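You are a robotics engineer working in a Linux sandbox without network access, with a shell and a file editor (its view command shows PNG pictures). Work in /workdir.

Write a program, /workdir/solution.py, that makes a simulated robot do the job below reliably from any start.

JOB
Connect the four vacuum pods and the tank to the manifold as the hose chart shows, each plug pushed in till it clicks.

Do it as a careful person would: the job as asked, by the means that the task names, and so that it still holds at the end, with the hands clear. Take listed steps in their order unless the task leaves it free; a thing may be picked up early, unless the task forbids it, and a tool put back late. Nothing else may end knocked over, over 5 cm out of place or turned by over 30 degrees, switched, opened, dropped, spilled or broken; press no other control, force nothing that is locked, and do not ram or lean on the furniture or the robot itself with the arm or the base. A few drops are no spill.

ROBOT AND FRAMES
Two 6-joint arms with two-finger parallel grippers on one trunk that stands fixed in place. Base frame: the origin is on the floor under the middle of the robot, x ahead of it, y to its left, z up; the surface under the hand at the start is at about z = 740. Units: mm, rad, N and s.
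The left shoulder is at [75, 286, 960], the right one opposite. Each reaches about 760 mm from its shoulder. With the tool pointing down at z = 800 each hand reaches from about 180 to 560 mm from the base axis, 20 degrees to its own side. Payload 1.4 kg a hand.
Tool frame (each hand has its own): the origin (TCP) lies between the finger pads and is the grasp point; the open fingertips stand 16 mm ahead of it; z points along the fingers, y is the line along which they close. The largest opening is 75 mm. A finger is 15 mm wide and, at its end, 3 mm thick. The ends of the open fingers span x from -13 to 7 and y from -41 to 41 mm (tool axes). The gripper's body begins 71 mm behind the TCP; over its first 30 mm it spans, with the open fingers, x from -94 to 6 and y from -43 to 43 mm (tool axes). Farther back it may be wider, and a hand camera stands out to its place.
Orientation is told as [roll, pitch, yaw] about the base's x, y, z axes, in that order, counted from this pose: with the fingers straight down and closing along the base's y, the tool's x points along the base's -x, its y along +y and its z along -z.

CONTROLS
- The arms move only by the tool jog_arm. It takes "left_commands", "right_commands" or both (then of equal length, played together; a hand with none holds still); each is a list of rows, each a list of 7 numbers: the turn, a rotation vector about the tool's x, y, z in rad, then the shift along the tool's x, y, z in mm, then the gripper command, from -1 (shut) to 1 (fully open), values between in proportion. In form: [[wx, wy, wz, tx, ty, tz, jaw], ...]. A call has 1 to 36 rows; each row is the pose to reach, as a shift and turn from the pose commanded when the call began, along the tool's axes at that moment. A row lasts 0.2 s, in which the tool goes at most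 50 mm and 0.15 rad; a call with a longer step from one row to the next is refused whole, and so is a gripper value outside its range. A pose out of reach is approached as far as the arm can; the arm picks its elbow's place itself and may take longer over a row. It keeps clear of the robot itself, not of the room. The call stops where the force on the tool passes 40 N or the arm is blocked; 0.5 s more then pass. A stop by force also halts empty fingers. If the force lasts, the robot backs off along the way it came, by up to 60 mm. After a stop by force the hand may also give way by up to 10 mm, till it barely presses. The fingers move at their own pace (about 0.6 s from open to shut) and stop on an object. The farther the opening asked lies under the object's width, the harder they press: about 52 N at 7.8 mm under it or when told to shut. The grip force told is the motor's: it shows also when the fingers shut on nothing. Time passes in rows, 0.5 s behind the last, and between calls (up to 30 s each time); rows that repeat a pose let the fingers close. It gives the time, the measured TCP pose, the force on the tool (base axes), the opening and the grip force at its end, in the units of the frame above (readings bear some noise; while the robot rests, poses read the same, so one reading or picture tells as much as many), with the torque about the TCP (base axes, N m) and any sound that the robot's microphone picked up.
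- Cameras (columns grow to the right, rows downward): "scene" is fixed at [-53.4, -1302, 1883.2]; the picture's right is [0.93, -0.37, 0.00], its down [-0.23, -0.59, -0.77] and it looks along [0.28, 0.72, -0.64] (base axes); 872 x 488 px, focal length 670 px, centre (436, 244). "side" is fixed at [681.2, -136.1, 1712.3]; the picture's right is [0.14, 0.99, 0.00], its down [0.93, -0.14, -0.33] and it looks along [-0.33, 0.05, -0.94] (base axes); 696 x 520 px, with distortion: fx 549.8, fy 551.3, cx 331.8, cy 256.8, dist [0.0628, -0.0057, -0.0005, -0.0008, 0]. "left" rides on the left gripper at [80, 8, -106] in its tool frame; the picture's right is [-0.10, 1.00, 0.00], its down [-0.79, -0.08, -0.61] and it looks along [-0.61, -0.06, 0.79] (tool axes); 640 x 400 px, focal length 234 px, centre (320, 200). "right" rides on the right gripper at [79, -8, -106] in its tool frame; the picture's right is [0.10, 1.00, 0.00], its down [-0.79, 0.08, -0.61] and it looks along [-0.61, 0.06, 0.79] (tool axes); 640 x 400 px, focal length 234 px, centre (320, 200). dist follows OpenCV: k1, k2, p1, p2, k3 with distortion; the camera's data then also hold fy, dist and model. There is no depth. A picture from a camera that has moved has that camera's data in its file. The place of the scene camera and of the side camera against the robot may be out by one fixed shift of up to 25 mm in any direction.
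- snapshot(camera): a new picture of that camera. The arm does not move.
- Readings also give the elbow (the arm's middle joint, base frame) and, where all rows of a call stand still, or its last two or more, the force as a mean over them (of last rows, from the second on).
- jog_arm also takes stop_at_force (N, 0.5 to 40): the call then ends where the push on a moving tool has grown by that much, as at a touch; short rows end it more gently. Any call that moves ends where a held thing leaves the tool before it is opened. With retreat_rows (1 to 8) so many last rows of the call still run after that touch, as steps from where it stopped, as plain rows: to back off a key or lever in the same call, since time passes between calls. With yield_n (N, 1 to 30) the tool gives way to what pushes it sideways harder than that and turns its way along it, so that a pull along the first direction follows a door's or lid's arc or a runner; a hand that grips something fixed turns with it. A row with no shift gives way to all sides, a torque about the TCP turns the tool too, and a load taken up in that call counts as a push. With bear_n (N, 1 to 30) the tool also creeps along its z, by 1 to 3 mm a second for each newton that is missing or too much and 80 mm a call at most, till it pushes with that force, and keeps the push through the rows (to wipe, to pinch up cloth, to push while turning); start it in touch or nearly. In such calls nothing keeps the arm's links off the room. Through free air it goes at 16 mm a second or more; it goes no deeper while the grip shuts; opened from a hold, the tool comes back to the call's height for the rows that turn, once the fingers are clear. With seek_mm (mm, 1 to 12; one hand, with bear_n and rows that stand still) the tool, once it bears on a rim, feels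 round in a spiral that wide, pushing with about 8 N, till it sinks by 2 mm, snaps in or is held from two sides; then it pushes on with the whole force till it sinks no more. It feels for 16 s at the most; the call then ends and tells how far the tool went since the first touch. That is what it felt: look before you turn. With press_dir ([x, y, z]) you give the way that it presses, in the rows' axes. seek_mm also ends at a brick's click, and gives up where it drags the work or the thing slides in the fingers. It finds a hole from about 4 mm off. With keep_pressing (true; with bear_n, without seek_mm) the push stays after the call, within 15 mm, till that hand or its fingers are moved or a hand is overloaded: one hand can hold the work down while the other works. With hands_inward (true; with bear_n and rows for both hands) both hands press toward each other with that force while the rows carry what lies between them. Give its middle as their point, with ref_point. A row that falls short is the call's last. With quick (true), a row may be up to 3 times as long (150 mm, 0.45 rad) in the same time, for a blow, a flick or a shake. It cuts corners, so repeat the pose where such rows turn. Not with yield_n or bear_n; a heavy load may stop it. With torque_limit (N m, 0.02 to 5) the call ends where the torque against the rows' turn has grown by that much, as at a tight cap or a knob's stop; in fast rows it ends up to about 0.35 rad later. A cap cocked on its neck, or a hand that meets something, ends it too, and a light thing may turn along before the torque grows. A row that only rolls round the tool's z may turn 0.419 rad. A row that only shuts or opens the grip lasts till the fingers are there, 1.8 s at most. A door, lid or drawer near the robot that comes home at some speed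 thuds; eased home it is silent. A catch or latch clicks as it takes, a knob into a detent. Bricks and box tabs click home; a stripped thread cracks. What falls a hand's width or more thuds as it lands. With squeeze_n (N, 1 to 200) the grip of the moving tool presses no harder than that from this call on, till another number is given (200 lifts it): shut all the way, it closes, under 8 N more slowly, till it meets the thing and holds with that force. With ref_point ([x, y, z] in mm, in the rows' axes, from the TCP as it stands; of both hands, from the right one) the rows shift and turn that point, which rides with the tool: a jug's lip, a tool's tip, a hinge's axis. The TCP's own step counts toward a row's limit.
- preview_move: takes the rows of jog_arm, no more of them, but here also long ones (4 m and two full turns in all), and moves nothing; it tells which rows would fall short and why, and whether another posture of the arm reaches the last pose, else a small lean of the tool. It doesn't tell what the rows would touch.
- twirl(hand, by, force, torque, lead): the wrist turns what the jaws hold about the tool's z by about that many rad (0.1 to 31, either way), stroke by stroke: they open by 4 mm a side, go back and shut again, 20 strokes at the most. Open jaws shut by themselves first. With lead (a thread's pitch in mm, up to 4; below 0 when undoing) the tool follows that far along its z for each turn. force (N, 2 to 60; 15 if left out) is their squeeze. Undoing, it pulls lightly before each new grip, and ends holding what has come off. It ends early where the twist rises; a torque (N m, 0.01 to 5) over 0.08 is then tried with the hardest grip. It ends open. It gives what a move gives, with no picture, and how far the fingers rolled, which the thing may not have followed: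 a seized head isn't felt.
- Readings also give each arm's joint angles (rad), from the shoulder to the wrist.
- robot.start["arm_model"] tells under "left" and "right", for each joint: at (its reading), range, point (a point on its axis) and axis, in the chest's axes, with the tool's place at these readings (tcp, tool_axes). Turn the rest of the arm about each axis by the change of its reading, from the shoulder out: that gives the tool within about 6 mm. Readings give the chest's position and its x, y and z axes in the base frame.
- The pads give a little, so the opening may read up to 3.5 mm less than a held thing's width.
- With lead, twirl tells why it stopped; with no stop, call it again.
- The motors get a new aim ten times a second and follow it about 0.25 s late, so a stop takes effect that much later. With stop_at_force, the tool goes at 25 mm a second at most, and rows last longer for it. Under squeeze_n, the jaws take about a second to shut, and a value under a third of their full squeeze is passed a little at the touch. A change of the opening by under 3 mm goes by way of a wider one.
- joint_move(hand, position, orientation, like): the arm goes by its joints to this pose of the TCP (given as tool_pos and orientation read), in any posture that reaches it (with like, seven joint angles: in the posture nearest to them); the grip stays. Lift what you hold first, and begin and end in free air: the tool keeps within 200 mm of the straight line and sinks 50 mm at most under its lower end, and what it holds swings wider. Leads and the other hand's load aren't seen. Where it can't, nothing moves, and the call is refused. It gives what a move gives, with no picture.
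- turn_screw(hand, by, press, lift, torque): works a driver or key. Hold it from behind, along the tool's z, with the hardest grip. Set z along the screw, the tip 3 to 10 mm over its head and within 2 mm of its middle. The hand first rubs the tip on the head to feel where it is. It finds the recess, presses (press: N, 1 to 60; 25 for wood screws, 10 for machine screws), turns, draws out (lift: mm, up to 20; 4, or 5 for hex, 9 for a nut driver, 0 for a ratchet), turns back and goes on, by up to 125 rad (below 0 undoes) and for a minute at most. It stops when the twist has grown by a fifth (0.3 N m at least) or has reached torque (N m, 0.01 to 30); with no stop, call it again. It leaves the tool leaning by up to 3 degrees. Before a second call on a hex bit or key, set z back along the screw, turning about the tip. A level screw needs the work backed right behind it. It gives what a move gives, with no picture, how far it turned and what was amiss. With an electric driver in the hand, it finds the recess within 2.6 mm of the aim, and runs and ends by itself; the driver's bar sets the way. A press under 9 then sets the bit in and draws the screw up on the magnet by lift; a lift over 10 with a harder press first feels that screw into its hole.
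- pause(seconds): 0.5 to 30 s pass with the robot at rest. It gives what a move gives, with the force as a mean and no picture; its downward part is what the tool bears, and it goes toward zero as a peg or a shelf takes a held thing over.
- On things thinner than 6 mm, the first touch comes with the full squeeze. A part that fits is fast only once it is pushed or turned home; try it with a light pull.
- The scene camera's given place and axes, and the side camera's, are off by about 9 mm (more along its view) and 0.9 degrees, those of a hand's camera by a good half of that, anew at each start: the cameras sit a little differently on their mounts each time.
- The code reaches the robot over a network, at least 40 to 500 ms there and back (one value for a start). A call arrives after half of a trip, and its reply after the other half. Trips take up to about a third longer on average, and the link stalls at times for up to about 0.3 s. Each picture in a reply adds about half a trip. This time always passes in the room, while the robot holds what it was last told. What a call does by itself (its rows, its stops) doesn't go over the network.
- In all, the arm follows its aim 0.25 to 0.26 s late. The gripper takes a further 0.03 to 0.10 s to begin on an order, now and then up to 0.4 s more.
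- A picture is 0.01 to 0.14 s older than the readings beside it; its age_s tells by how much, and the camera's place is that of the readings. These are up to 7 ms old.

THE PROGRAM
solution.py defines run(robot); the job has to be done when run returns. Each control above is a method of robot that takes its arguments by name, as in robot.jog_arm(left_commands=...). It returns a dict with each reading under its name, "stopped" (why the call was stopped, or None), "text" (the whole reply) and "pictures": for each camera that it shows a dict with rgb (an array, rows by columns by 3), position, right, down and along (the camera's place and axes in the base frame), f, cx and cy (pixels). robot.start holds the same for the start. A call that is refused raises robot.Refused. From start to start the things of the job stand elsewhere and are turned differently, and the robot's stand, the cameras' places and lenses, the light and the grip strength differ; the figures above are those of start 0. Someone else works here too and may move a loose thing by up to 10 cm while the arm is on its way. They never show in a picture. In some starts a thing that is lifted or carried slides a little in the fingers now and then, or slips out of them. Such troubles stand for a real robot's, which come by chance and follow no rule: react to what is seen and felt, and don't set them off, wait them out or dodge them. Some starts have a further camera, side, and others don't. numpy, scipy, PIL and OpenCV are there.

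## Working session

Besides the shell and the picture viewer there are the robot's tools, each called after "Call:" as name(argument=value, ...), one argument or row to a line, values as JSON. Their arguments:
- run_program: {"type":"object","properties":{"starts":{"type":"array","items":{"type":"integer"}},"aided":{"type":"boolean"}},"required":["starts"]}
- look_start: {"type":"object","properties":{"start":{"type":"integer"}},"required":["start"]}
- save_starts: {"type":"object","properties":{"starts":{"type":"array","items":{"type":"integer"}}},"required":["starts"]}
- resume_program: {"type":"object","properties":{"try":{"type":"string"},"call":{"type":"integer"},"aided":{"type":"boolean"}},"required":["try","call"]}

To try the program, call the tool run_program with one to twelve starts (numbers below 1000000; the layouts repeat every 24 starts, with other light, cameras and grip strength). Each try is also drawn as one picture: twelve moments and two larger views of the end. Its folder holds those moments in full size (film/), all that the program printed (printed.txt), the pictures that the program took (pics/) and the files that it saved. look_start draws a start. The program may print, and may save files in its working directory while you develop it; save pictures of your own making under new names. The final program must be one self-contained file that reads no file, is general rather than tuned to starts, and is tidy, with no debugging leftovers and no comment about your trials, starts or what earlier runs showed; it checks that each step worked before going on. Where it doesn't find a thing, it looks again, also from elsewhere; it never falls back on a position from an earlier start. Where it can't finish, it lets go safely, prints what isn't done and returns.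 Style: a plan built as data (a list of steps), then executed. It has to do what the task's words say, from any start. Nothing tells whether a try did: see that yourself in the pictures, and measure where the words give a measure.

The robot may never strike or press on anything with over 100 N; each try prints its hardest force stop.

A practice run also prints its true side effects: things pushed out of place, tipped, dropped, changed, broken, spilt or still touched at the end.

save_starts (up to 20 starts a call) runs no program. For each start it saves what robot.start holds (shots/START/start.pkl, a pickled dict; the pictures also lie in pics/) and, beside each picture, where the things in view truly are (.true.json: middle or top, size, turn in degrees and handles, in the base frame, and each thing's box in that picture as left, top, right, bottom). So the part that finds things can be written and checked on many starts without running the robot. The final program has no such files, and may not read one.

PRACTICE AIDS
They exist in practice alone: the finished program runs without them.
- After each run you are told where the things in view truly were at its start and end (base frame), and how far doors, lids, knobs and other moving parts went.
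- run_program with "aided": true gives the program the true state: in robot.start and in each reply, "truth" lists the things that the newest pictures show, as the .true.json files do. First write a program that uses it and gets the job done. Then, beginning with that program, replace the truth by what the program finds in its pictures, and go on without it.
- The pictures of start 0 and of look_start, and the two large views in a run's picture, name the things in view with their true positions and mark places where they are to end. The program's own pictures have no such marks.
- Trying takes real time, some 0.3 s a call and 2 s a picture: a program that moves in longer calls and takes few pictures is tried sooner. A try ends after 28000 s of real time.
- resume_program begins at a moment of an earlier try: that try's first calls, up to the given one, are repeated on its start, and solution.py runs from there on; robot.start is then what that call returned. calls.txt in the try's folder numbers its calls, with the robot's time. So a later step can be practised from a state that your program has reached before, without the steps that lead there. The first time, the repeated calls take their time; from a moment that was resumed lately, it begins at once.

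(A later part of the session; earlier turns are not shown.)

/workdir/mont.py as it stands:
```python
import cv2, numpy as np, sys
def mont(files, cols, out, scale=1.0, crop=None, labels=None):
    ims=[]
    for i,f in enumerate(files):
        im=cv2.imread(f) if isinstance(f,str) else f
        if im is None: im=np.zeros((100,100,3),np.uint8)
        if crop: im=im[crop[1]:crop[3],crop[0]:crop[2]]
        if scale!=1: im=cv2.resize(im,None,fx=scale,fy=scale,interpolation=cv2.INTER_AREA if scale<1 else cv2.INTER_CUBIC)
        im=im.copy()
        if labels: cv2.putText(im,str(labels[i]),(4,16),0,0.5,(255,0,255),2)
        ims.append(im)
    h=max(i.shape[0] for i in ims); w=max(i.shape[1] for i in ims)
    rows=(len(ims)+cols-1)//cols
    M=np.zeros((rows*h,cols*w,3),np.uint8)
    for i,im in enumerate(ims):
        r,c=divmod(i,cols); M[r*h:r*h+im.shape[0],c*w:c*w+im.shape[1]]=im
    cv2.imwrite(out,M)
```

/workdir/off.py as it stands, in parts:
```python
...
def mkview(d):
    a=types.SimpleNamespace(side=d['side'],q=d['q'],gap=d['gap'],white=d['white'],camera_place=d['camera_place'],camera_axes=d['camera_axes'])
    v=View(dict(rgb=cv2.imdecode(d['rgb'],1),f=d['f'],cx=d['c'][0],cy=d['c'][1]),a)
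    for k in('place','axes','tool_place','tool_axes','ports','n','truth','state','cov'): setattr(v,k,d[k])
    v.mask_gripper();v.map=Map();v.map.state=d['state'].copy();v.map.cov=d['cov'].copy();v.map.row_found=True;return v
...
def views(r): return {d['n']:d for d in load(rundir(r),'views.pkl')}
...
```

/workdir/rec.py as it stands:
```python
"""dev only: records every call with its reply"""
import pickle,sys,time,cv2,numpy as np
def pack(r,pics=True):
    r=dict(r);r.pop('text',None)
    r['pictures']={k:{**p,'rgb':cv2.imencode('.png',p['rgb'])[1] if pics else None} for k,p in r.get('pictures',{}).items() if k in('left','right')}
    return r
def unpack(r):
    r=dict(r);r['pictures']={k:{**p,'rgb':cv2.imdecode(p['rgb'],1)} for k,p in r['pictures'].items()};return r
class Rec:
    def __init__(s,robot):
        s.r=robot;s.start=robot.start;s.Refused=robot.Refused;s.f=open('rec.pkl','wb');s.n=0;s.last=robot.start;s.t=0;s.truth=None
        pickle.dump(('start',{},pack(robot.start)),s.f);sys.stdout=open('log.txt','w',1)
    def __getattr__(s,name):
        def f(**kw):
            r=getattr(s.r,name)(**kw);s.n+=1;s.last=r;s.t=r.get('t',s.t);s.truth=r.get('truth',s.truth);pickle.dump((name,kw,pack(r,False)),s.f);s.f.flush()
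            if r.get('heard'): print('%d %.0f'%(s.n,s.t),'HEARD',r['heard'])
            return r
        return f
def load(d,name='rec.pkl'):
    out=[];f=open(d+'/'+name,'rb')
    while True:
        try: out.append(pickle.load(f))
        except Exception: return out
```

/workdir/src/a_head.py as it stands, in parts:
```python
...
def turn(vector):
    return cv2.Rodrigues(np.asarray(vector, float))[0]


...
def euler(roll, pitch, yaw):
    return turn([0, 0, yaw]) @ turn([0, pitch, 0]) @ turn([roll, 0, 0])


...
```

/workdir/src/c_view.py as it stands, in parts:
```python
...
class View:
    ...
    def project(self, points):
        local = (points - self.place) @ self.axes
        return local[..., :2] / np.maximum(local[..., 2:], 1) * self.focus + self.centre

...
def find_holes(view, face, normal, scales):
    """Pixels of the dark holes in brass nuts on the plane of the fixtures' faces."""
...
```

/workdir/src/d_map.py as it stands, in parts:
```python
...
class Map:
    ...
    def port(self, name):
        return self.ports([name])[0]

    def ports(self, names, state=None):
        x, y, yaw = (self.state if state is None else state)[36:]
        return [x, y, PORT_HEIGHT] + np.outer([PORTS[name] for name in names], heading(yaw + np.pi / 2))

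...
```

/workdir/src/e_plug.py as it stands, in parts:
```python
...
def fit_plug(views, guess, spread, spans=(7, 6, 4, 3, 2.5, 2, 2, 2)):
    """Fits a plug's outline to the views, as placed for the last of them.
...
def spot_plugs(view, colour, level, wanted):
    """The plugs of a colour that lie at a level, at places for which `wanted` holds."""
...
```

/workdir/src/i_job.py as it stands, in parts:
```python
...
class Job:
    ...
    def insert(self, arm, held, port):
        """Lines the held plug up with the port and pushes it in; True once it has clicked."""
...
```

View /workdir/v/a.png

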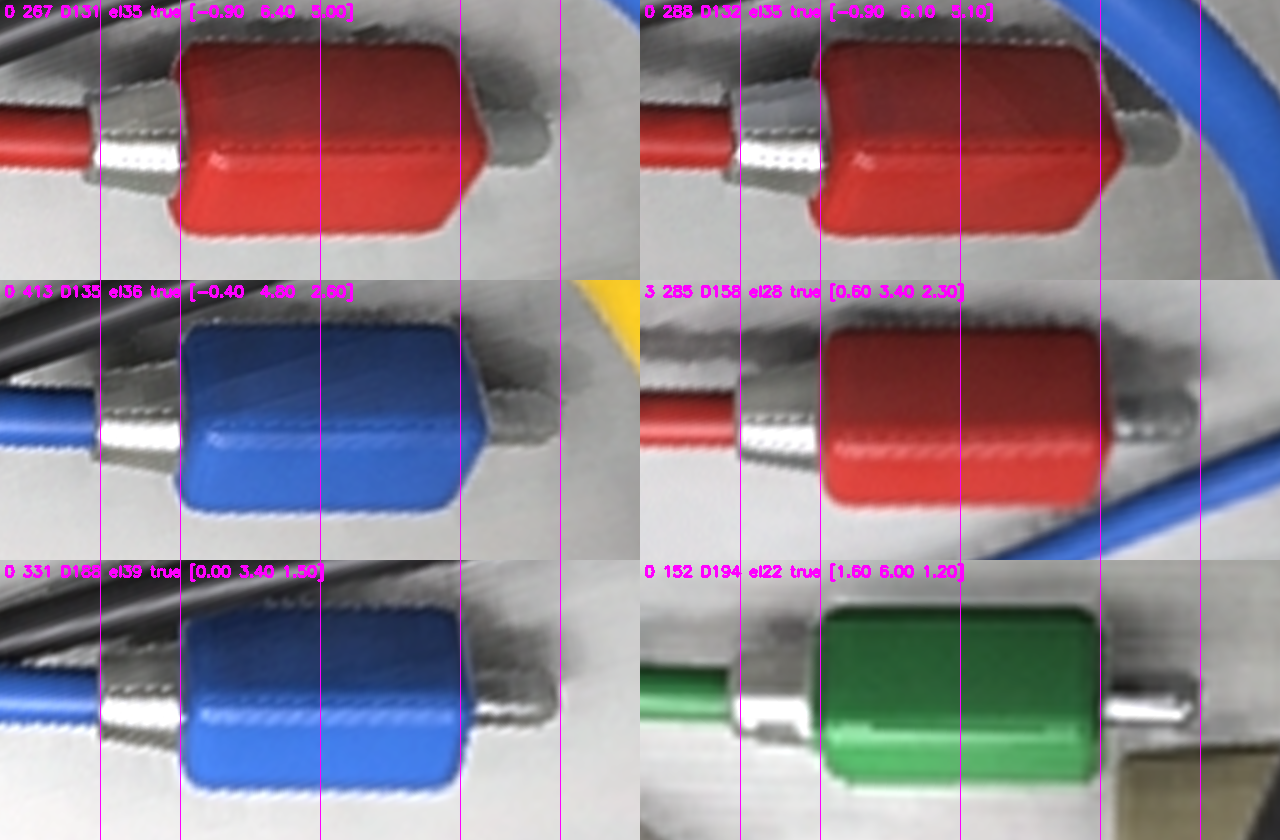

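```bash
cd /workdir; cat > /tmp/a.py <<'E'
import sys,re,pickle; sys.path.insert(0,'/workdir')
from off import *
from scipy.optimize import least_squares
O=[]
for r in('015_start0','015_start3','015_start6'):
    X,Y={'0':(520,-75),'3':(420,25),'6':(520,-25)}[r[-1]];last=None;k=0
    for n,d in views(r).items():
        if len(d['ports'])<4 or n<20 or not d['truth']: continue
        key=(d['side'],*np.round(d['place']/15))
        if key==last: continue
        last=key;v=mkview(d);H=find_holes(v,v.map.port('C'),v.map.inward,(1.,));px=np.array([H[np.argmin(np.linalg.norm(H-p,axis=1))] for p in v.project(v.map.ports(v.ports))])
        G=euler(0,0,-v.map.yaw);tr=lambda P:G@(P-v.map.port('C'))+[X,Y,771];pl=[]
        for c in COLOURS[:4]:
            for p in spot_plugs(v,c,LYING,lambda P:np.linalg.norm(P-v.place)<400):
                T=[t for t in v.truth if t['name']==c+' hose plug' and np.linalg.norm(t['centre']-tr(p.place))<20 and t['centre'][2]<752]
                if T and p.fit>.7:
                    p=fit_plug([v],p,[20,20,20,.3,.2,.3]);pl.append((np.array(T[0]['centre'],float)+[0,0,.3],v.project(p.place),G@p.axes[:,0],np.linalg.norm(p.place-v.place),c))
        if len(pl)>=1: O.append(dict(r=r,n=n,place=tr(v.place),axes=G@v.axes,f=v.focus,c=v.centre,P=np.array([[X,Y+PORTS[k],771.] for k in v.ports]),px=px,pl=pl))
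pickle.dump(O,open('/tmp/O.pkl','wb'))
def pr(o,x,P): l=(P-o['place']-x[:3])@(turn(x[3:])@o['axes']);return l[...,:2]/l[...,2:]*o['f']+o['c']
def res(x):
    R=[]
    for i,o in enumerate(O):
        y=x[3+6*i:9+6*i];R+=[y[:3]/10,y[3:]/.008,(pr(o,y,o['P']+[x[0],0,x[1]])-o['px']).ravel()/.15]
        for c,px,a,D,_ in o['pl']: R.append((pr(o,y,c+x[2]*a)-px)/(.3+.3*234/D))
    return np.concatenate(R)
s=least_squares(res,np.zeros(3+6*len(O)),x_scale='jac',loss='soft_l1');x=s.x;print(len(O),x[:3],np.sqrt(np.diag(np.linalg.inv(s.jac.T@s.jac))[:3]),np.std(s.fun))
for i,o in enumerate(O):
    y=x[3+6*i:9+6*i];print(o['r'][-1],o['n'],y[:3].round(1),np.degrees(y[3:]).round(1),[(k[:3],round(D),round(D/np.linalg.norm(c+x[2]*a-o['place']-y[:3]),3)) for c,px,a,D,k in o['pl']])
E
python /tmp/a.py 2>&1 | sed 's/np.float64//g'
```

```text
11 [-0.03  0.13 -0.81] [0.17 0.24 0.15] 0.6788116424333402
0 66 [ 0.30 -0.20  0.90] [0.00 0.20 0.00] [('red', 239, 1.052)]
0 96 [-0.00  0.10  0.40] [ 0.00  0.10 -0.00] [('gre', 220, 1.085)]
0 99 [ 0.10 -0.50  0.70] [0.00 0.20 0.10] [('gre', 218, 1.078)]
0 152 [-0.00  0.50 -0.50] [-0.00 -0.20 -0.10] [('red', 143, 1.101), ('gre', 199, 1.06)]
0 331 [-0.80 -0.30  0.20] [ 0.00 -0.10  0.10] [('gre', 310, 1.062), ('blu', 192, 1.037)]
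0 413 [-0.30  0.10  0.00] [-0.00 -0.00  0.00] [('gre', 239, 0.994), ('blu', 139, 1.074)]
0 444 [-0.10  0.00 -1.00] [-0.00 -0.30 -0.00] [('gre', 235, 1.067)]
3 277 [0.10 0.20 1.90] [0.00 0.40 0.00] [('red', 236, 1.045), ('gre', 258, 1.081), ('blu', 259, 1.076)]
3 285 [0.80 0.50 3.00] [-0.00  0.80 -0.10] [('red', 160, 1.032), ('gre', 202, 1.03)]
6 33 [-0.50  0.30 -1.50] [-0.00 -0.40 -0.00] [('blu', 256, 1.068)]
6 262 [-0.20  0.30  0.40] [-0.00  0.00 -0.10] [('gre', 232, 1.063)]
```

```bash
cd /workdir && ls && wc -l src/*.py && cat build.py dbg.py off.py
```

```text
__pycache__
arm1.py
build.py
calls.py
dbg.py
devlib.py
mont.py
off.py
old
pics
rec.py
runs
shots
solution.py
src
start0
t1.py
t2.py
t3.py
t4.py
v
vis0.py
   39 src/a_head.py
  124 src/b_arm.py
  146 src/c_view.py
  181 src/d_map.py
  133 src/e_plug.py
   29 src/f_chart.py
   91 src/g_body.py
   71 src/h_grasp.py
  289 src/i_job.py
 1103 total
"""build.py [final]: joins src/*.py into solution.py"""
import glob,sys,re
final='final' in sys.argv
parts=[open(f).read().strip('\n') for f in sorted(glob.glob('/workdir/src/*.py'))]
text='\n\n\n'.join(parts)+'\n'
if final: text=''.join(l for l in text.splitlines(True) if not l.rstrip().endswith('#D'))
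else: text=text.replace('\nSIDES =',"\nimport sys; sys.path.insert(0,'/workdir')\nfrom dbg import begin,log,show,true,keep_view\nSIDES =",1)
compile(text,'solution.py','exec');open('/workdir/solution.py','w').write(text);print(len(text.splitlines()),'lines')
"""dev only hooks, imported by the debug build"""
import pickle,sys,os,time,numpy as np,cv2
from rec import Rec
np.set_printoptions(suppress=True,linewidth=220,precision=1,floatmode='fixed',legacy='1.25')
G={}
def begin(robot):
    r=Rec(robot);G['r']=r;G['v']=open('views.pkl','wb')
    if 'arm_model' not in r.start:
        st=pickle.load(open('/workdir/shots/0/start.pkl','rb'));s=dict(r.pause(seconds=.5));s['arm_model']=st['arm_model'];s['pictures']={}
        for k in('left','right'): s['pictures'][k]=r.snapshot(camera=k)['pictures'][k]
        r.start=s
    return r
def log(*a):
    r=G.get('r')
    if r: print('%d %.0f'%(r.n,r.t),*[('%.2f'%x if isinstance(x,float) else x) for x in a])
def show(p):
    if p is None: return 'None'
    return '%s %s yaw %.1f pitch %.1f fit %.2f'%(p.colour,p.place,np.degrees(p.yaw),np.degrees(np.arcsin(p.axes[2,0])),p.fit)
def true(p):
    r=G.get('r');place=p.place if hasattr(p,'place') else p[:3]
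    T=[t for t in (r.truth or []) if 'plug' in t['name'] and (not hasattr(p,'colour') or p.colour in t['name'])]
    if not T: return ''
    t=min(T,key=lambda t:np.linalg.norm(np.array(t['centre'])-place));return 'TRUE %s %s'%(t['centre'],t['tilt'])
def keep_view(v,body):
    r=G['r'];a=v.arm
    pickle.dump(dict(n=r.n,side=a.side,q=v.q,gap=v.gap,place=v.place,axes=v.axes,tool_place=v.tool_place,tool_axes=v.tool_axes,white=a.white,state=body.map.state.copy(),cov=body.map.cov.copy(),
      camera_place=a.camera_place,camera_axes=a.camera_axes,ports=v.ports,f=v.focus,c=v.centre+.5,truth=r.truth,rgb=cv2.imencode('.png',np.clip(v.rgb*a.white+.5,0,255).astype(np.uint8))[1]),G['v']);G['v'].flush()
"""offline helpers"""
import glob,sys,time,json,types
from rec import load,unpack
from mont import mont
from dbg import show
log=lambda *a:None
keep_view=log;true=lambda p:''
exec(''.join(open(f).read()+'\n' for f in sorted(glob.glob('/workdir/src/*.py'))))
np.set_printoptions(suppress=True,linewidth=200,precision=2)
def bgr(v,g=200): return np.clip(v.rgb[...,::-1]*g,0,255).astype(np.uint8).copy()
def mkview(d):
    a=types.SimpleNamespace(side=d['side'],q=d['q'],gap=d['gap'],white=d['white'],camera_place=d['camera_place'],camera_axes=d['camera_axes'])
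    v=View(dict(rgb=cv2.imdecode(d['rgb'],1),f=d['f'],cx=d['c'][0],cy=d['c'][1]),a)
    for k in('place','axes','tool_place','tool_axes','ports','n','truth','state','cov'): setattr(v,k,d[k])
    v.mask_gripper();v.map=Map();v.map.state=d['state'].copy();v.map.cov=d['cov'].copy();v.map.row_found=True;return v
def rundir(r): return glob.glob(f'/workdir/runs/*{r}')[0] if not r.startswith('/') else r
def views(r): return {d['n']:d for d in load(rundir(r),'views.pkl')}
def zoom(v,centre,size,k,pts=(),mask=False,g=200):
    c=np.round(centre).astype(int);x0,y0=c[0]-size[0]//2,c[1]-size[1]//2
    M=np.array([[k,0,-k*x0+(k-1)/2],[0,k,-k*y0+(k-1)/2]],float);im=cv2.warpAffine(bgr(v,g),M,(int(size[0]*k),int(size[1]*k)),flags=cv2.INTER_CUBIC)
    if mask:
        m=cv2.warpAffine(v.blind,M,im.shape[1::-1],flags=cv2.INTER_NEAREST).astype(np.uint8);im[cv2.morphologyEx(m,cv2.MORPH_GRADIENT,np.ones((2,2)))>0]=(255,255,0)
    for P,col in pts:
        for p in np.reshape(P,(-1,2)):
            if np.isfinite(p).all(): cv2.circle(im,tuple((M@np.r_[p,1]).round().astype(int)),1,col,-1)
    return im
```

```bash
cd /workdir && cat src/a_head.py src/b_arm.py src/c_view.py src/d_map.py
```

```text
"""Connects the vacuum pods and the tank to the manifold as the hose chart shows.

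Units are mm, rad and N, in the robot's base frame unless a name says otherwise.
"""
from collections import Counter, namedtuple

import cv2
import numpy as np
from scipy.spatial.transform import Rotation

SIDES = {"right": -1, "left": 1}
UP = np.array([0.0, 0.0, 1.0])
TABLE = 740.0


def unit(v):
    return v / np.linalg.norm(v, axis=-1, keepdims=True)


def turn(vector):
    return cv2.Rodrigues(np.asarray(vector, float))[0]


def turn_of(matrix):
    return cv2.Rodrigues(np.ascontiguousarray(matrix))[0].ravel()


def euler(roll, pitch, yaw):
    return turn([0, 0, yaw]) @ turn([0, pitch, 0]) @ turn([roll, 0, 0])


def wrap(angle):
    return (angle + np.pi) % (2 * np.pi) - np.pi


def heading(yaw):
    return np.array([np.cos(yaw), np.sin(yaw), 0.0])


# ---------------------------------------------------------------- arms

JOINTS = [0, 1, 3, 4, 5, 6]
FINGERS_DOWN = np.diag([-1.0, 1.0, -1.0])
PLAY = np.array([0.8, 4, 2, 10, 8, 8]) * 1e-3  # dead band of each joint's friction
STILL = np.array([0.3, 0.4, 0.4, 1, 1, 3]) * 1e-3  # turns too small to be worth crossing it
GIVE = np.array([4, 4, 4, 85, 85, 85]) * 1e-3  # rad per N m that each joint yields
WIDE_OPEN = 75.0


def tool_axes(yaw, tilt, roll=0.0):
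    """Axes of a tool whose fingers lean by `tilt` from straight down toward `yaw`."""
    return euler(roll, -tilt, yaw) @ FINGERS_DOWN


def tool_angles(axes):
    roll, pitch, yaw = Rotation.from_matrix(axes @ FINGERS_DOWN).as_euler("xyz")
    return np.array([yaw, -pitch, roll])


class Chain:
    """Forward and inverse kinematics of one arm."""

    def __init__(self, start, side):
        model = start["arm_model"][side]
        chest, origin = np.array(start["chest axes"]).T, np.array(start["chest position"])
        self.at = np.array(model["at"])[JOINTS]
        self.low, self.high = np.array(model["range"])[JOINTS].T
        self.points = np.array(model["point"])[JOINTS] @ chest.T + origin
        self.axes = unit(np.array(model["axis"])[JOINTS] @ chest.T)
        self.tcp = chest @ model["tcp"] + origin
        self.tool = Rotation.from_matrix(chest @ np.array(model["tool_axes"]).T).as_matrix()

    def solve(self, q):
        """The tool's place, axes and Jacobian at joint angles q."""
        rot, shift, axes, points = np.eye(3), np.zeros(3), [], []
        for axis, point, angle in zip(self.axes, self.points, q - self.at):
            axes.append(rot @ axis)
            points.append(rot @ point + shift)
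            rot = rot @ turn(axis * angle)
            shift = points[-1] - rot @ point
        place, axes = rot @ self.tcp + shift, np.array(axes)
        return place, rot @ self.tool, np.vstack([np.cross(axes, place - points).T, axes.T])

    def pose(self, q):
        return self.solve(q)[:2]

    def angles(self, place, axes, q, margin=0.0):
        """Joint angles near q for a pose, and by how much they miss it."""
        scale = np.repeat([1.0, 200.0], 3)
        for _ in range(30):
            here, here_axes, jacobian = self.solve(q)
            error = scale * np.r_[place - here, turn_of(axes @ here_axes.T)]
            if np.abs(error).max() < 0.01:
                break
            jacobian = jacobian * scale[:, None]
            step = np.linalg.solve(jacobian.T @ jacobian + 25 * np.eye(6), jacobian.T @ error)
            q = np.clip(q + step * min(1, 0.4 / np.abs(step).max()), self.low + margin, self.high - margin)
        return q, np.linalg.norm(error)

    def reaches(self, pose):
        """Whether the pose lies well inside the arm's range, elbow up."""
        axes = tool_axes(*pose[3:])
        wrist = pose[:3] - 200 * axes[:, 2] - self.points[0]
        swing = np.arctan2(wrist[1], wrist[0])
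        if abs(swing) > 1.75 or abs(swing - pose[3]) > 2.5:
            return False
        guess = np.array([swing, 0.5, 1.8, 0.6, 1.57, np.clip(swing - pose[3], -2, 2)])
        return self.angles(pose[:3], axes, guess, margin=np.array([0.1, 0.1, 0.3, 0.06, 0.2, 0.1]))[1] < 1


class Arm:
    """One arm: what it reads, what it was last told, and where its camera is said to sit."""

    def __init__(self, start, side):
        self.side, self.chain = side, Chain(start, side)
        self.q = self.gap = None
        self.read(start)
        self.aim, self.slack, self.opening = self.q, np.zeros(6), WIDE_OPEN
        picture, (place, axes) = start["pictures"][side], self.chain.pose(self.q)
        camera = Rotation.from_matrix(np.array([picture["right"], picture["down"], picture["along"]]).T)
        self.camera_place, self.camera_axes = (picture["position"] - place) @ axes, axes.T @ camera.as_matrix()
        self.white = bench_white(picture["rgb"])

    def read(self, reply):
        axes = euler(*reply[f"{self.side}_orientation"]) @ FINGERS_DOWN
        rough = np.array(reply[f"{self.side}_joint angles"])[JOINTS]
        self.q = self.chain.angles(np.array(reply[f"{self.side}_tool_pos"]), axes, rough, margin=-0.2)[0]
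        self.gap = reply[f"{self.side}_finger_gap"]

    def drift(self, picture):
        """How far the hand has crept between the last reading and this picture."""
        place, axes = self.chain.pose(self.q)
        return np.linalg.norm(picture["position"] - place - axes @ self.camera_place)

    def lead(self, postures):
        """The aims that bring the joints through these readings in spite of sag and friction."""
        aims, q, aim, slack = [], self.q, self.aim, self.slack
        for posture in postures:
            way = np.where(np.abs(posture - q) > STILL, posture - q, 0)
            step = way + 0.8 * (PLAY * np.sign(way) - slack) * (way != 0)
            q, aim, slack = q + way, aim + step, np.clip(slack + step, -PLAY, PLAY)
            aims.append(aim)
        return aims

    def in_steps(self, aims):
        """The aims, with others put between where one row would be too long."""
        steps = []
        for last, aim in zip([self.aim] + aims, aims):
            (a, a_axes), (b, b_axes) = self.chain.pose(last), self.chain.pose(aim)
            count = int(max(np.linalg.norm(b - a) / 48, np.linalg.norm(turn_of(b_axes @ a_axes.T)) / 0.142)) + 1
            steps += [last + (aim - last) * (k + 1) / count for k in range(count)]
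        return steps

    def rows(self, aims):
        """The rows of one jog_arm call for these aims, which count as told from now on."""
        origin, origin_axes = self.chain.pose(self.aim)
        rows = []
        for aim in aims:
            place, axes = self.chain.pose(aim)
            row = np.r_[turn_of(origin_axes.T @ axes), (place - origin) @ origin_axes, 2 * self.opening / WIDE_OPEN - 1]
            rows.append(row.tolist())
            self.aim, self.slack = aim, np.clip(self.slack + aim - self.aim, -PLAY, PLAY)
        return rows
# ---------------------------------------------------------------- pictures

HUES = {"red": 2, "yellow": 50, "green": 133, "blue": 219}
COLOURS = [*HUES, "black"]
FINGERTIP = np.array([6.5, 1.55, 15.5])  # rear corner of a fingertip, y counted from its pad
FINGER = np.array([(x, y, z) for xs, ys, z in (((-5, 6.5), (0, 3.5), 15.5), ((-33, 6.5), (0, 12), -20),
                                               ((-66, 6.5), (0, 24), -45), ((-90, 6.5), (0, 30), -68))
                   for x in xs for y in ys], float)
PALM = np.array([(x, y, z) for x in (-94, 8) for y in (-62, 62) for z in (-68, -125)], float)


def sample(image, pixels):
    """Image values at sub-pixel places; NaN outside the picture."""
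    grid = pixels.reshape(-1, pixels.shape[-2], 2).astype(np.float32)
    values = cv2.remap(image, grid, None, cv2.INTER_LINEAR, borderMode=cv2.BORDER_CONSTANT, borderValue=[np.nan] * 4)
    return values.reshape(pixels.shape[:-1] + image.shape[2:])


def bench_white(rgb):
    """The colour of the bare bench in a picture that looks down on it."""
    pixels = rgb[:160:3, ::3].reshape(-1, 3).astype(np.float32)
    return np.median(pixels[pixels.min(1) >= np.median(pixels.min(1))], axis=0)


class View:
    """A hand camera's picture, scaled so that the bench is white, and where it was taken."""

    def __init__(self, picture, arm):
        self.arm, self.q, self.gap = arm, arm.q, arm.gap
        self.rgb = picture["rgb"].astype(np.float32) / arm.white
        self.hue, self.saturation, self.value = cv2.split(cv2.cvtColor(self.rgb, cv2.COLOR_RGB2HSV))
        self.chroma = self.saturation * self.value
        self.focus = picture["f"]
        self.centre = np.array([picture["cx"], picture["cy"]]) - 0.5
        self.place = self.axes = self.tool_place = self.tool_axes = self.blind = None
        self.shares, self.ports = {}, []

    def project(self, points):
        local = (points - self.place) @ self.axes
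        return local[..., :2] / np.maximum(local[..., 2:], 1) * self.focus + self.centre

    def rays(self, pixels):
        flat = (pixels - self.centre) / self.focus
        return np.concatenate([flat, np.ones_like(flat[..., :1])], -1) @ self.axes.T

    def on_plane(self, pixels, point, normal):
        """Where the pixels' rays meet a plane; NaN where they don't."""
        rays = self.rays(pixels)
        reach = ((point - self.place) @ normal) / (rays @ normal + 1e-12)
        return self.place + rays * np.where(reach > 0, reach, np.nan)[..., None]

    def at(self, image, points):
        """Image values where the points show; NaN behind the gripper."""
        pixels = self.project(points)
        values = sample(image, pixels)
        values[~(sample(self.blind, pixels) < 0.5)] = np.nan
        return values

    def fingertips(self):
        return self.tool_place + ((FINGERTIP + [0, self.gap / 2, 0]) * [[1, -1, 1], [1, 1, 1]]) @ self.tool_axes.T

    def mask_gripper(self):
        """Marks the pixels that the hand itself covers."""
        self.blind = np.zeros(self.value.shape, np.float32)
        fingers = [(FINGER + [0, self.gap / 2, 0]) * [1, side, 1] for side in (-1, 1)]
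        for part in [f[k:k + 8] for f in fingers for k in (0, 4, 8)] + [PALM]:
            pixels = self.project(self.tool_place + part @ self.tool_axes.T)
            cv2.fillConvexPoly(self.blind, cv2.convexHull(pixels.round().astype(np.int32)), 1)
        self.blind = cv2.dilate(self.blind, np.ones((3, 3)))
        self.blind[[0, -1]] = self.blind[:, [0, -1]] = 1

    def has_hue(self, colour):
        return np.abs((self.hue - HUES[colour] + 180) % 360 - 180) < 18

    def share(self, colour):
        """How much of each pixel a thing of this hose colour fills, from 0 to 1."""
        if colour not in self.shares:
            if colour == "black":
                share = np.clip((0.75 - self.value) / 0.4, 0, 1) * (self.chroma < 0.1)
            else:
                chroma = self.chroma * self.has_hue(colour)
                full = cv2.dilate(chroma * (self.saturation > (0.42 if colour == "green" else 0.52)), np.ones((5, 5)))
                share = np.clip(chroma / np.maximum(full, 0.01), 0, 1) * (full > 0.12)
            self.shares[colour] = share.astype(np.float32)
        return self.shares[colour]


def find_fingertips(views):
    """Pixels of the open fingers' tips, from pictures in which only the background differs."""
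    view, value = views[-1], np.max([np.minimum(view.value, 0.9) for view in views], axis=0)
    solid = cv2.morphologyEx((value < 0.5).astype(np.uint8), cv2.MORPH_OPEN, np.ones((9, 9)))
    found = []
    for u, v in view.project(view.fingertips()).astype(int):
        rows, columns = np.nonzero(solid[v - 25:v + 50, u - 35:u + 35])
        if not len(rows):
            return None
        u, v = int(columns[rows == rows.min()].mean()) + u - 35, rows.min() + v - 25
        patch = value[v - 22:v + 1, u - 14:u + 15]
        ground, finger = 0.85 * np.percentile(patch, 70), 1.2 * np.percentile(patch, 2)
        cover = np.clip((ground - patch) / max(ground - finger, 0.1), 0, 1)
        width = cover.sum(1)
        above = np.nonzero(width < 2)[0]
        if not len(above) or above[-1] > 19:
            return None
        k = above[-1]
        across = cover[k + 1:k + 3].sum(0)
        found.append([u - 14 + across @ np.arange(29) / across.sum(), v - 22 + k + (2 - width[k]) / (width[k + 1] - width[k])])
    return np.array(found)


def find_holes(view, face, normal, scales):
    """Pixels of the dark holes in brass nuts on the plane of the fixtures' faces."""
    red = cv2.GaussianBlur(view.rgb[..., 0], (0, 0), 1.2)
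    rows, columns = np.nonzero((red == cv2.erode(red, np.ones((5, 5)))) & (red < 0.65) & (view.blind == 0))
    points = view.on_plane(np.c_[columns, rows].astype(float), face, normal)
    points = points[(np.abs(points[:, 2] - face[2]) < 90) & (np.linalg.norm(points - view.place, axis=1) < 620)]
    if not len(points):
        return np.zeros((0, 2))
    across = np.cross(UP, normal)
    angles = np.arange(12) * np.pi / 6
    circle = np.outer(np.cos(angles), across) + np.outer(np.sin(angles), UP)
    disc = np.vstack([radius * circle for radius in np.arange(0.5, 5.6, 0.5)])
    area = np.linalg.norm(disc, axis=1)
    holes = []
    for scale in scales:
        near = points[np.nanmin(np.nan_to_num(view.at(red, points[:, None] + 7 * scale * circle)), axis=1)
                      > sample(red, view.project(points)[None])[0]]
        for _ in range(5 if len(near) else 0):
            level = view.at(red, near[:, None] + scale * disc)
            weight = np.nan_to_num(np.clip(np.percentile(level, 55, axis=1)[:, None] - level, 0, None)) * area + 1e-9
            near = near + scale * (weight @ disc) / weight.sum(1)[:, None]
        if not len(near):
            continue
        ring = np.nan_to_num(view.at(view.rgb, near[:, None] + 7 * scale * circle))
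        core = np.nan_to_num(view.at(view.rgb, near[:, None] + 1.2 * scale * circle), nan=1).mean(1)
        brass = (ring[..., 0] - ring[..., 2]) / np.maximum(ring[..., 0], 0.2)
        golden = np.abs(np.median(ring[..., 1] / np.maximum(ring[..., 0], 0.01), axis=1) - 0.82) < 0.13
        score = np.minimum(np.percentile(brass, 15, axis=1), 1 - core[:, 0] / np.maximum(np.percentile(ring[..., 0], 15, axis=1), 0.1))
        holes += [(s, p) for s, p in zip(score[golden], view.project(near[golden])) if s > 0.2]
    kept = []
    for _, pixel in sorted(holes, key=lambda hole: -hole[0]):
        if all(np.linalg.norm(pixel - other) > 6 for other in kept):
            kept.append(pixel)
    return np.array(kept).reshape(-1, 2)


# ---------------------------------------------------------------- the fixtures and the arms' errors

# The ports from the robot's left to its right, as they stand and as the chart draws them,
# with their places along the row.
PORTS = {"POD 1": 320, "POD 2": 215, "A": 90, "B": 45, "C": 0, "D": -45, "IN": -90,
         "POD 3": -195, "POD 4": -295, "TANK": -395}
MANIFOLD = ("A", "B", "C", "D", "IN")
PORT_HEIGHT = TABLE + 31


class Map:
    """Kalman filter over each arm's errors and the place of the row of ports.

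    An arm has 18 states: fixed joint offsets, joint offsets that wander with the posture,
    and the shift and turn of the camera on its mount. The row has three: x, y and yaw.
    """

    BASE = {"right": 0, "left": 18}
    WANDER = 0.004

    def __init__(self):
        arm = [0.03] * 6 + [self.WANDER] * 6 + [3.5, 3.5, 7] + [0.01] * 3
        self.state = np.r_[np.zeros(36), 500, 0, 0]
        self.cov = np.diag(np.square(arm + arm + [80, 200, 0.03]))
        self.last_posture = {}
        self.row_found = False

    @property
    def yaw(self):
        return self.state[38]

    @property
    def inward(self):
        return heading(self.yaw)

    def depth(self, point):
        """How far a point lies beyond the line of the ports."""
        return (point - self.port("C")) @ self.inward

    def port(self, name):
        return self.ports([name])[0]

    def ports(self, names, state=None):
        x, y, yaw = (self.state if state is None else state)[36:]
        return [x, y, PORT_HEIGHT] + np.outer([PORTS[name] for name in names], heading(yaw + np.pi / 2))

    def offsets(self, side):
        base = self.BASE[side]
        return self.state[base:base + 6] + self.state[base + 6:base + 12]

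    def moved(self, side, q):
        """Lets the wandering offsets fade by how far the arm went since its last picture."""
        way = np.linalg.norm(q - self.last_posture.get(side, q))
        self.last_posture[side] = q
        keep, part = 0.93 * np.exp(-way / 1.5), np.arange(6) + self.BASE[side] + 6
        self.state[part] *= keep
        self.cov[part] *= keep
        self.cov[:, part] *= keep
        self.cov[part, part] += (1 - keep ** 2) * self.WANDER ** 2

    def place(self, view, state):
        """Sets the view's pose; returns how the camera's shift and turn depend on the state."""
        arm, base = view.arm, self.BASE[view.arm.side]
        errors = state[base:base + 18]
        view.tool_place, view.tool_axes, jacobian = arm.chain.solve(view.q + errors[:6] + errors[6:12])
        lever = view.tool_axes @ (arm.camera_place + arm.camera_axes @ errors[12:15])
        view.place, view.axes = view.tool_place + lever, view.tool_axes @ turn(errors[15:]) @ arm.camera_axes
        jacobian[:3] += np.cross(jacobian[3:].T, lever).T
        slope = np.zeros((6, len(state)))
        slope[:, base:base + 12] = np.hstack([jacobian, jacobian])
        slope[:3, base + 12:base + 15] = view.tool_axes @ arm.camera_axes
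        slope[3:, base + 15:base + 18] = view.tool_axes
        return slope

    @staticmethod
    def pixel_slopes(view, camera_slope, points):
        """How the points' pixels depend on the state through the camera, and on the points."""
        local = (points - view.place) @ view.axes
        by_point = np.array([view.focus / max(z, 1) * np.array([[1, 0, -x / z], [0, 1, -y / z]]) @ view.axes.T
                             for x, y, z in local])
        by_state = [a @ (np.cross(p - view.place, camera_slope[3:].T).T - camera_slope[:3]) for a, p in zip(by_point, points)]
        return np.array(by_state), by_point

    def predict_ports(self, view, state, names):
        camera_slope = self.place(view, state)
        points = self.ports(names, state)
        slopes, by_point = self.pixel_slopes(view, camera_slope, points)
        slopes[:, :, 36:38] = by_point[:, :, :2]
        slopes[:, :, 38] = np.einsum("kij,kj->ki", by_point, np.cross(UP, points - [*state[36:38], 0]))
        return view.project(points), slopes

    def predict_tips(self, view, state):
        camera_slope = self.place(view, state)
        base = self.BASE[view.arm.side]
        camera_slope[:, base:base + 12] = 0
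        return view.project(view.fingertips()), self.pixel_slopes(view, camera_slope, view.fingertips())[0]

    def update(self, predict, pixels, noise, state):
        """Takes in measured pixels, iterating from a first guess of the state."""
        for _ in range(5):
            expected, slopes = predict(state)
            slopes = slopes.reshape(-1, len(state))
            spread = slopes @ self.cov @ slopes.T + np.diag(np.repeat(noise, 2) ** 2)
            gain = np.linalg.solve(spread, slopes @ self.cov).T
            state = self.state + gain @ ((pixels - expected).ravel() + slopes @ (state - self.state))
        cov = self.cov - gain @ spread @ gain.T
        self.state, self.cov = state, (cov + cov.T) / 2

    def see_fingertips(self, views):
        """Finds how the camera sits against the fingers."""
        self.place(views[-1], self.state)
        tips = find_fingertips(views)
        if tips is not None:
            self.update(lambda state: self.predict_tips(views[-1], state), tips, [0.35, 0.35], self.state)
        return tips is not None

    def match(self, view, state, names, holes, first):
        """Grows one pairing of a port and a hole into the likeliest set of pairings."""
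        expected, slopes = self.predict_ports(view, state, names)
        expected = expected + slopes @ (self.state - state)
        slopes = slopes.reshape(-1, len(state))
        cov = slopes @ self.cov @ slopes.T + np.eye(len(slopes)) * (0.8 if self.row_found else 2.0) ** 2
        pairs, total, count = [], 0.0, len(names)
        while True:
            blocks = cov.reshape(count, 2, count, 2)[range(count), :, range(count)] + 1e-6 * np.eye(2)
            miss = holes - expected[:, None]
            misfit = np.einsum("khi,kij,khj->kh", miss, np.linalg.inv(blocks), miss)
            gain = 8 - 0.5 * np.log(np.abs(np.linalg.det(blocks)))[:, None] - 0.5 * misfit
            gain[misfit > 16] = -np.inf
            for port, hole in pairs:
                gain[port], gain[:, hole] = -np.inf, -np.inf
            port, hole = np.unravel_index(gain.argmax(), gain.shape) if pairs else first
            if gain[port, hole] == -np.inf:
                return total, pairs
            pairs.append((port, hole))
            total += gain[port, hole]
            link = cov[:, 2 * port:2 * port + 2] @ np.linalg.inv(blocks[port])
            expected = expected + (link @ miss[port, hole]).reshape(-1, 2)
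            cov = cov - link @ cov[2 * port:2 * port + 2]

    def see(self, view, names):
        """Places a new view, with the help of those named open ports that show; returns their names."""
        self.moved(view.arm.side, view.q)
        self.place(view, self.state)
        view.mask_gripper()
        seen = self.see_ports(view, names) if names else []
        self.place(view, self.state)
        return seen

    def see_ports(self, view, names):
        face, inward = self.port("C"), self.inward
        holes = find_holes(view, face, inward, (1.0,) if self.row_found else (0.8, 1.0, 1.25))
        if not len(holes):
            return []
        points = view.on_plane(holes, face, UP)
        expected = view.project(self.ports(names))
        guesses = []
        for port, hole in np.ndindex(len(names), len(holes)):
            state = self.state.copy()
            if self.row_found and np.linalg.norm(expected[port] - holes[hole]) > 70:
                continue
            if not self.row_found:
                if not 300 < points[hole, 0] < 750:
                    continue
                state[36:38] += (points[hole] - self.port(names[port]))[:2]
            guesses.append((*self.match(view, state, names, holes, (port, hole)), state))
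        guesses.sort(key=lambda guess: -guess[0])
        if not guesses or len(guesses[0][1]) < (1 if self.row_found else 6):
            return []
        score, pairs, state = guesses[0]
        rivals = [other for other, other_pairs, _ in guesses if other_pairs and not set(other_pairs) & set(pairs)]
        if score < max(rivals, default=-1.0) + 3:
            return []
        seen = [names[port] for port, _ in pairs]
        ranges = np.linalg.norm(self.ports(seen, state) - view.place, axis=1)
        self.update(lambda guess: self.predict_ports(view, guess, seen), holes[[hole for _, hole in pairs]],
                    0.25 + 0.3 * view.focus / ranges, state)
        self.row_found = True
        return seen
```

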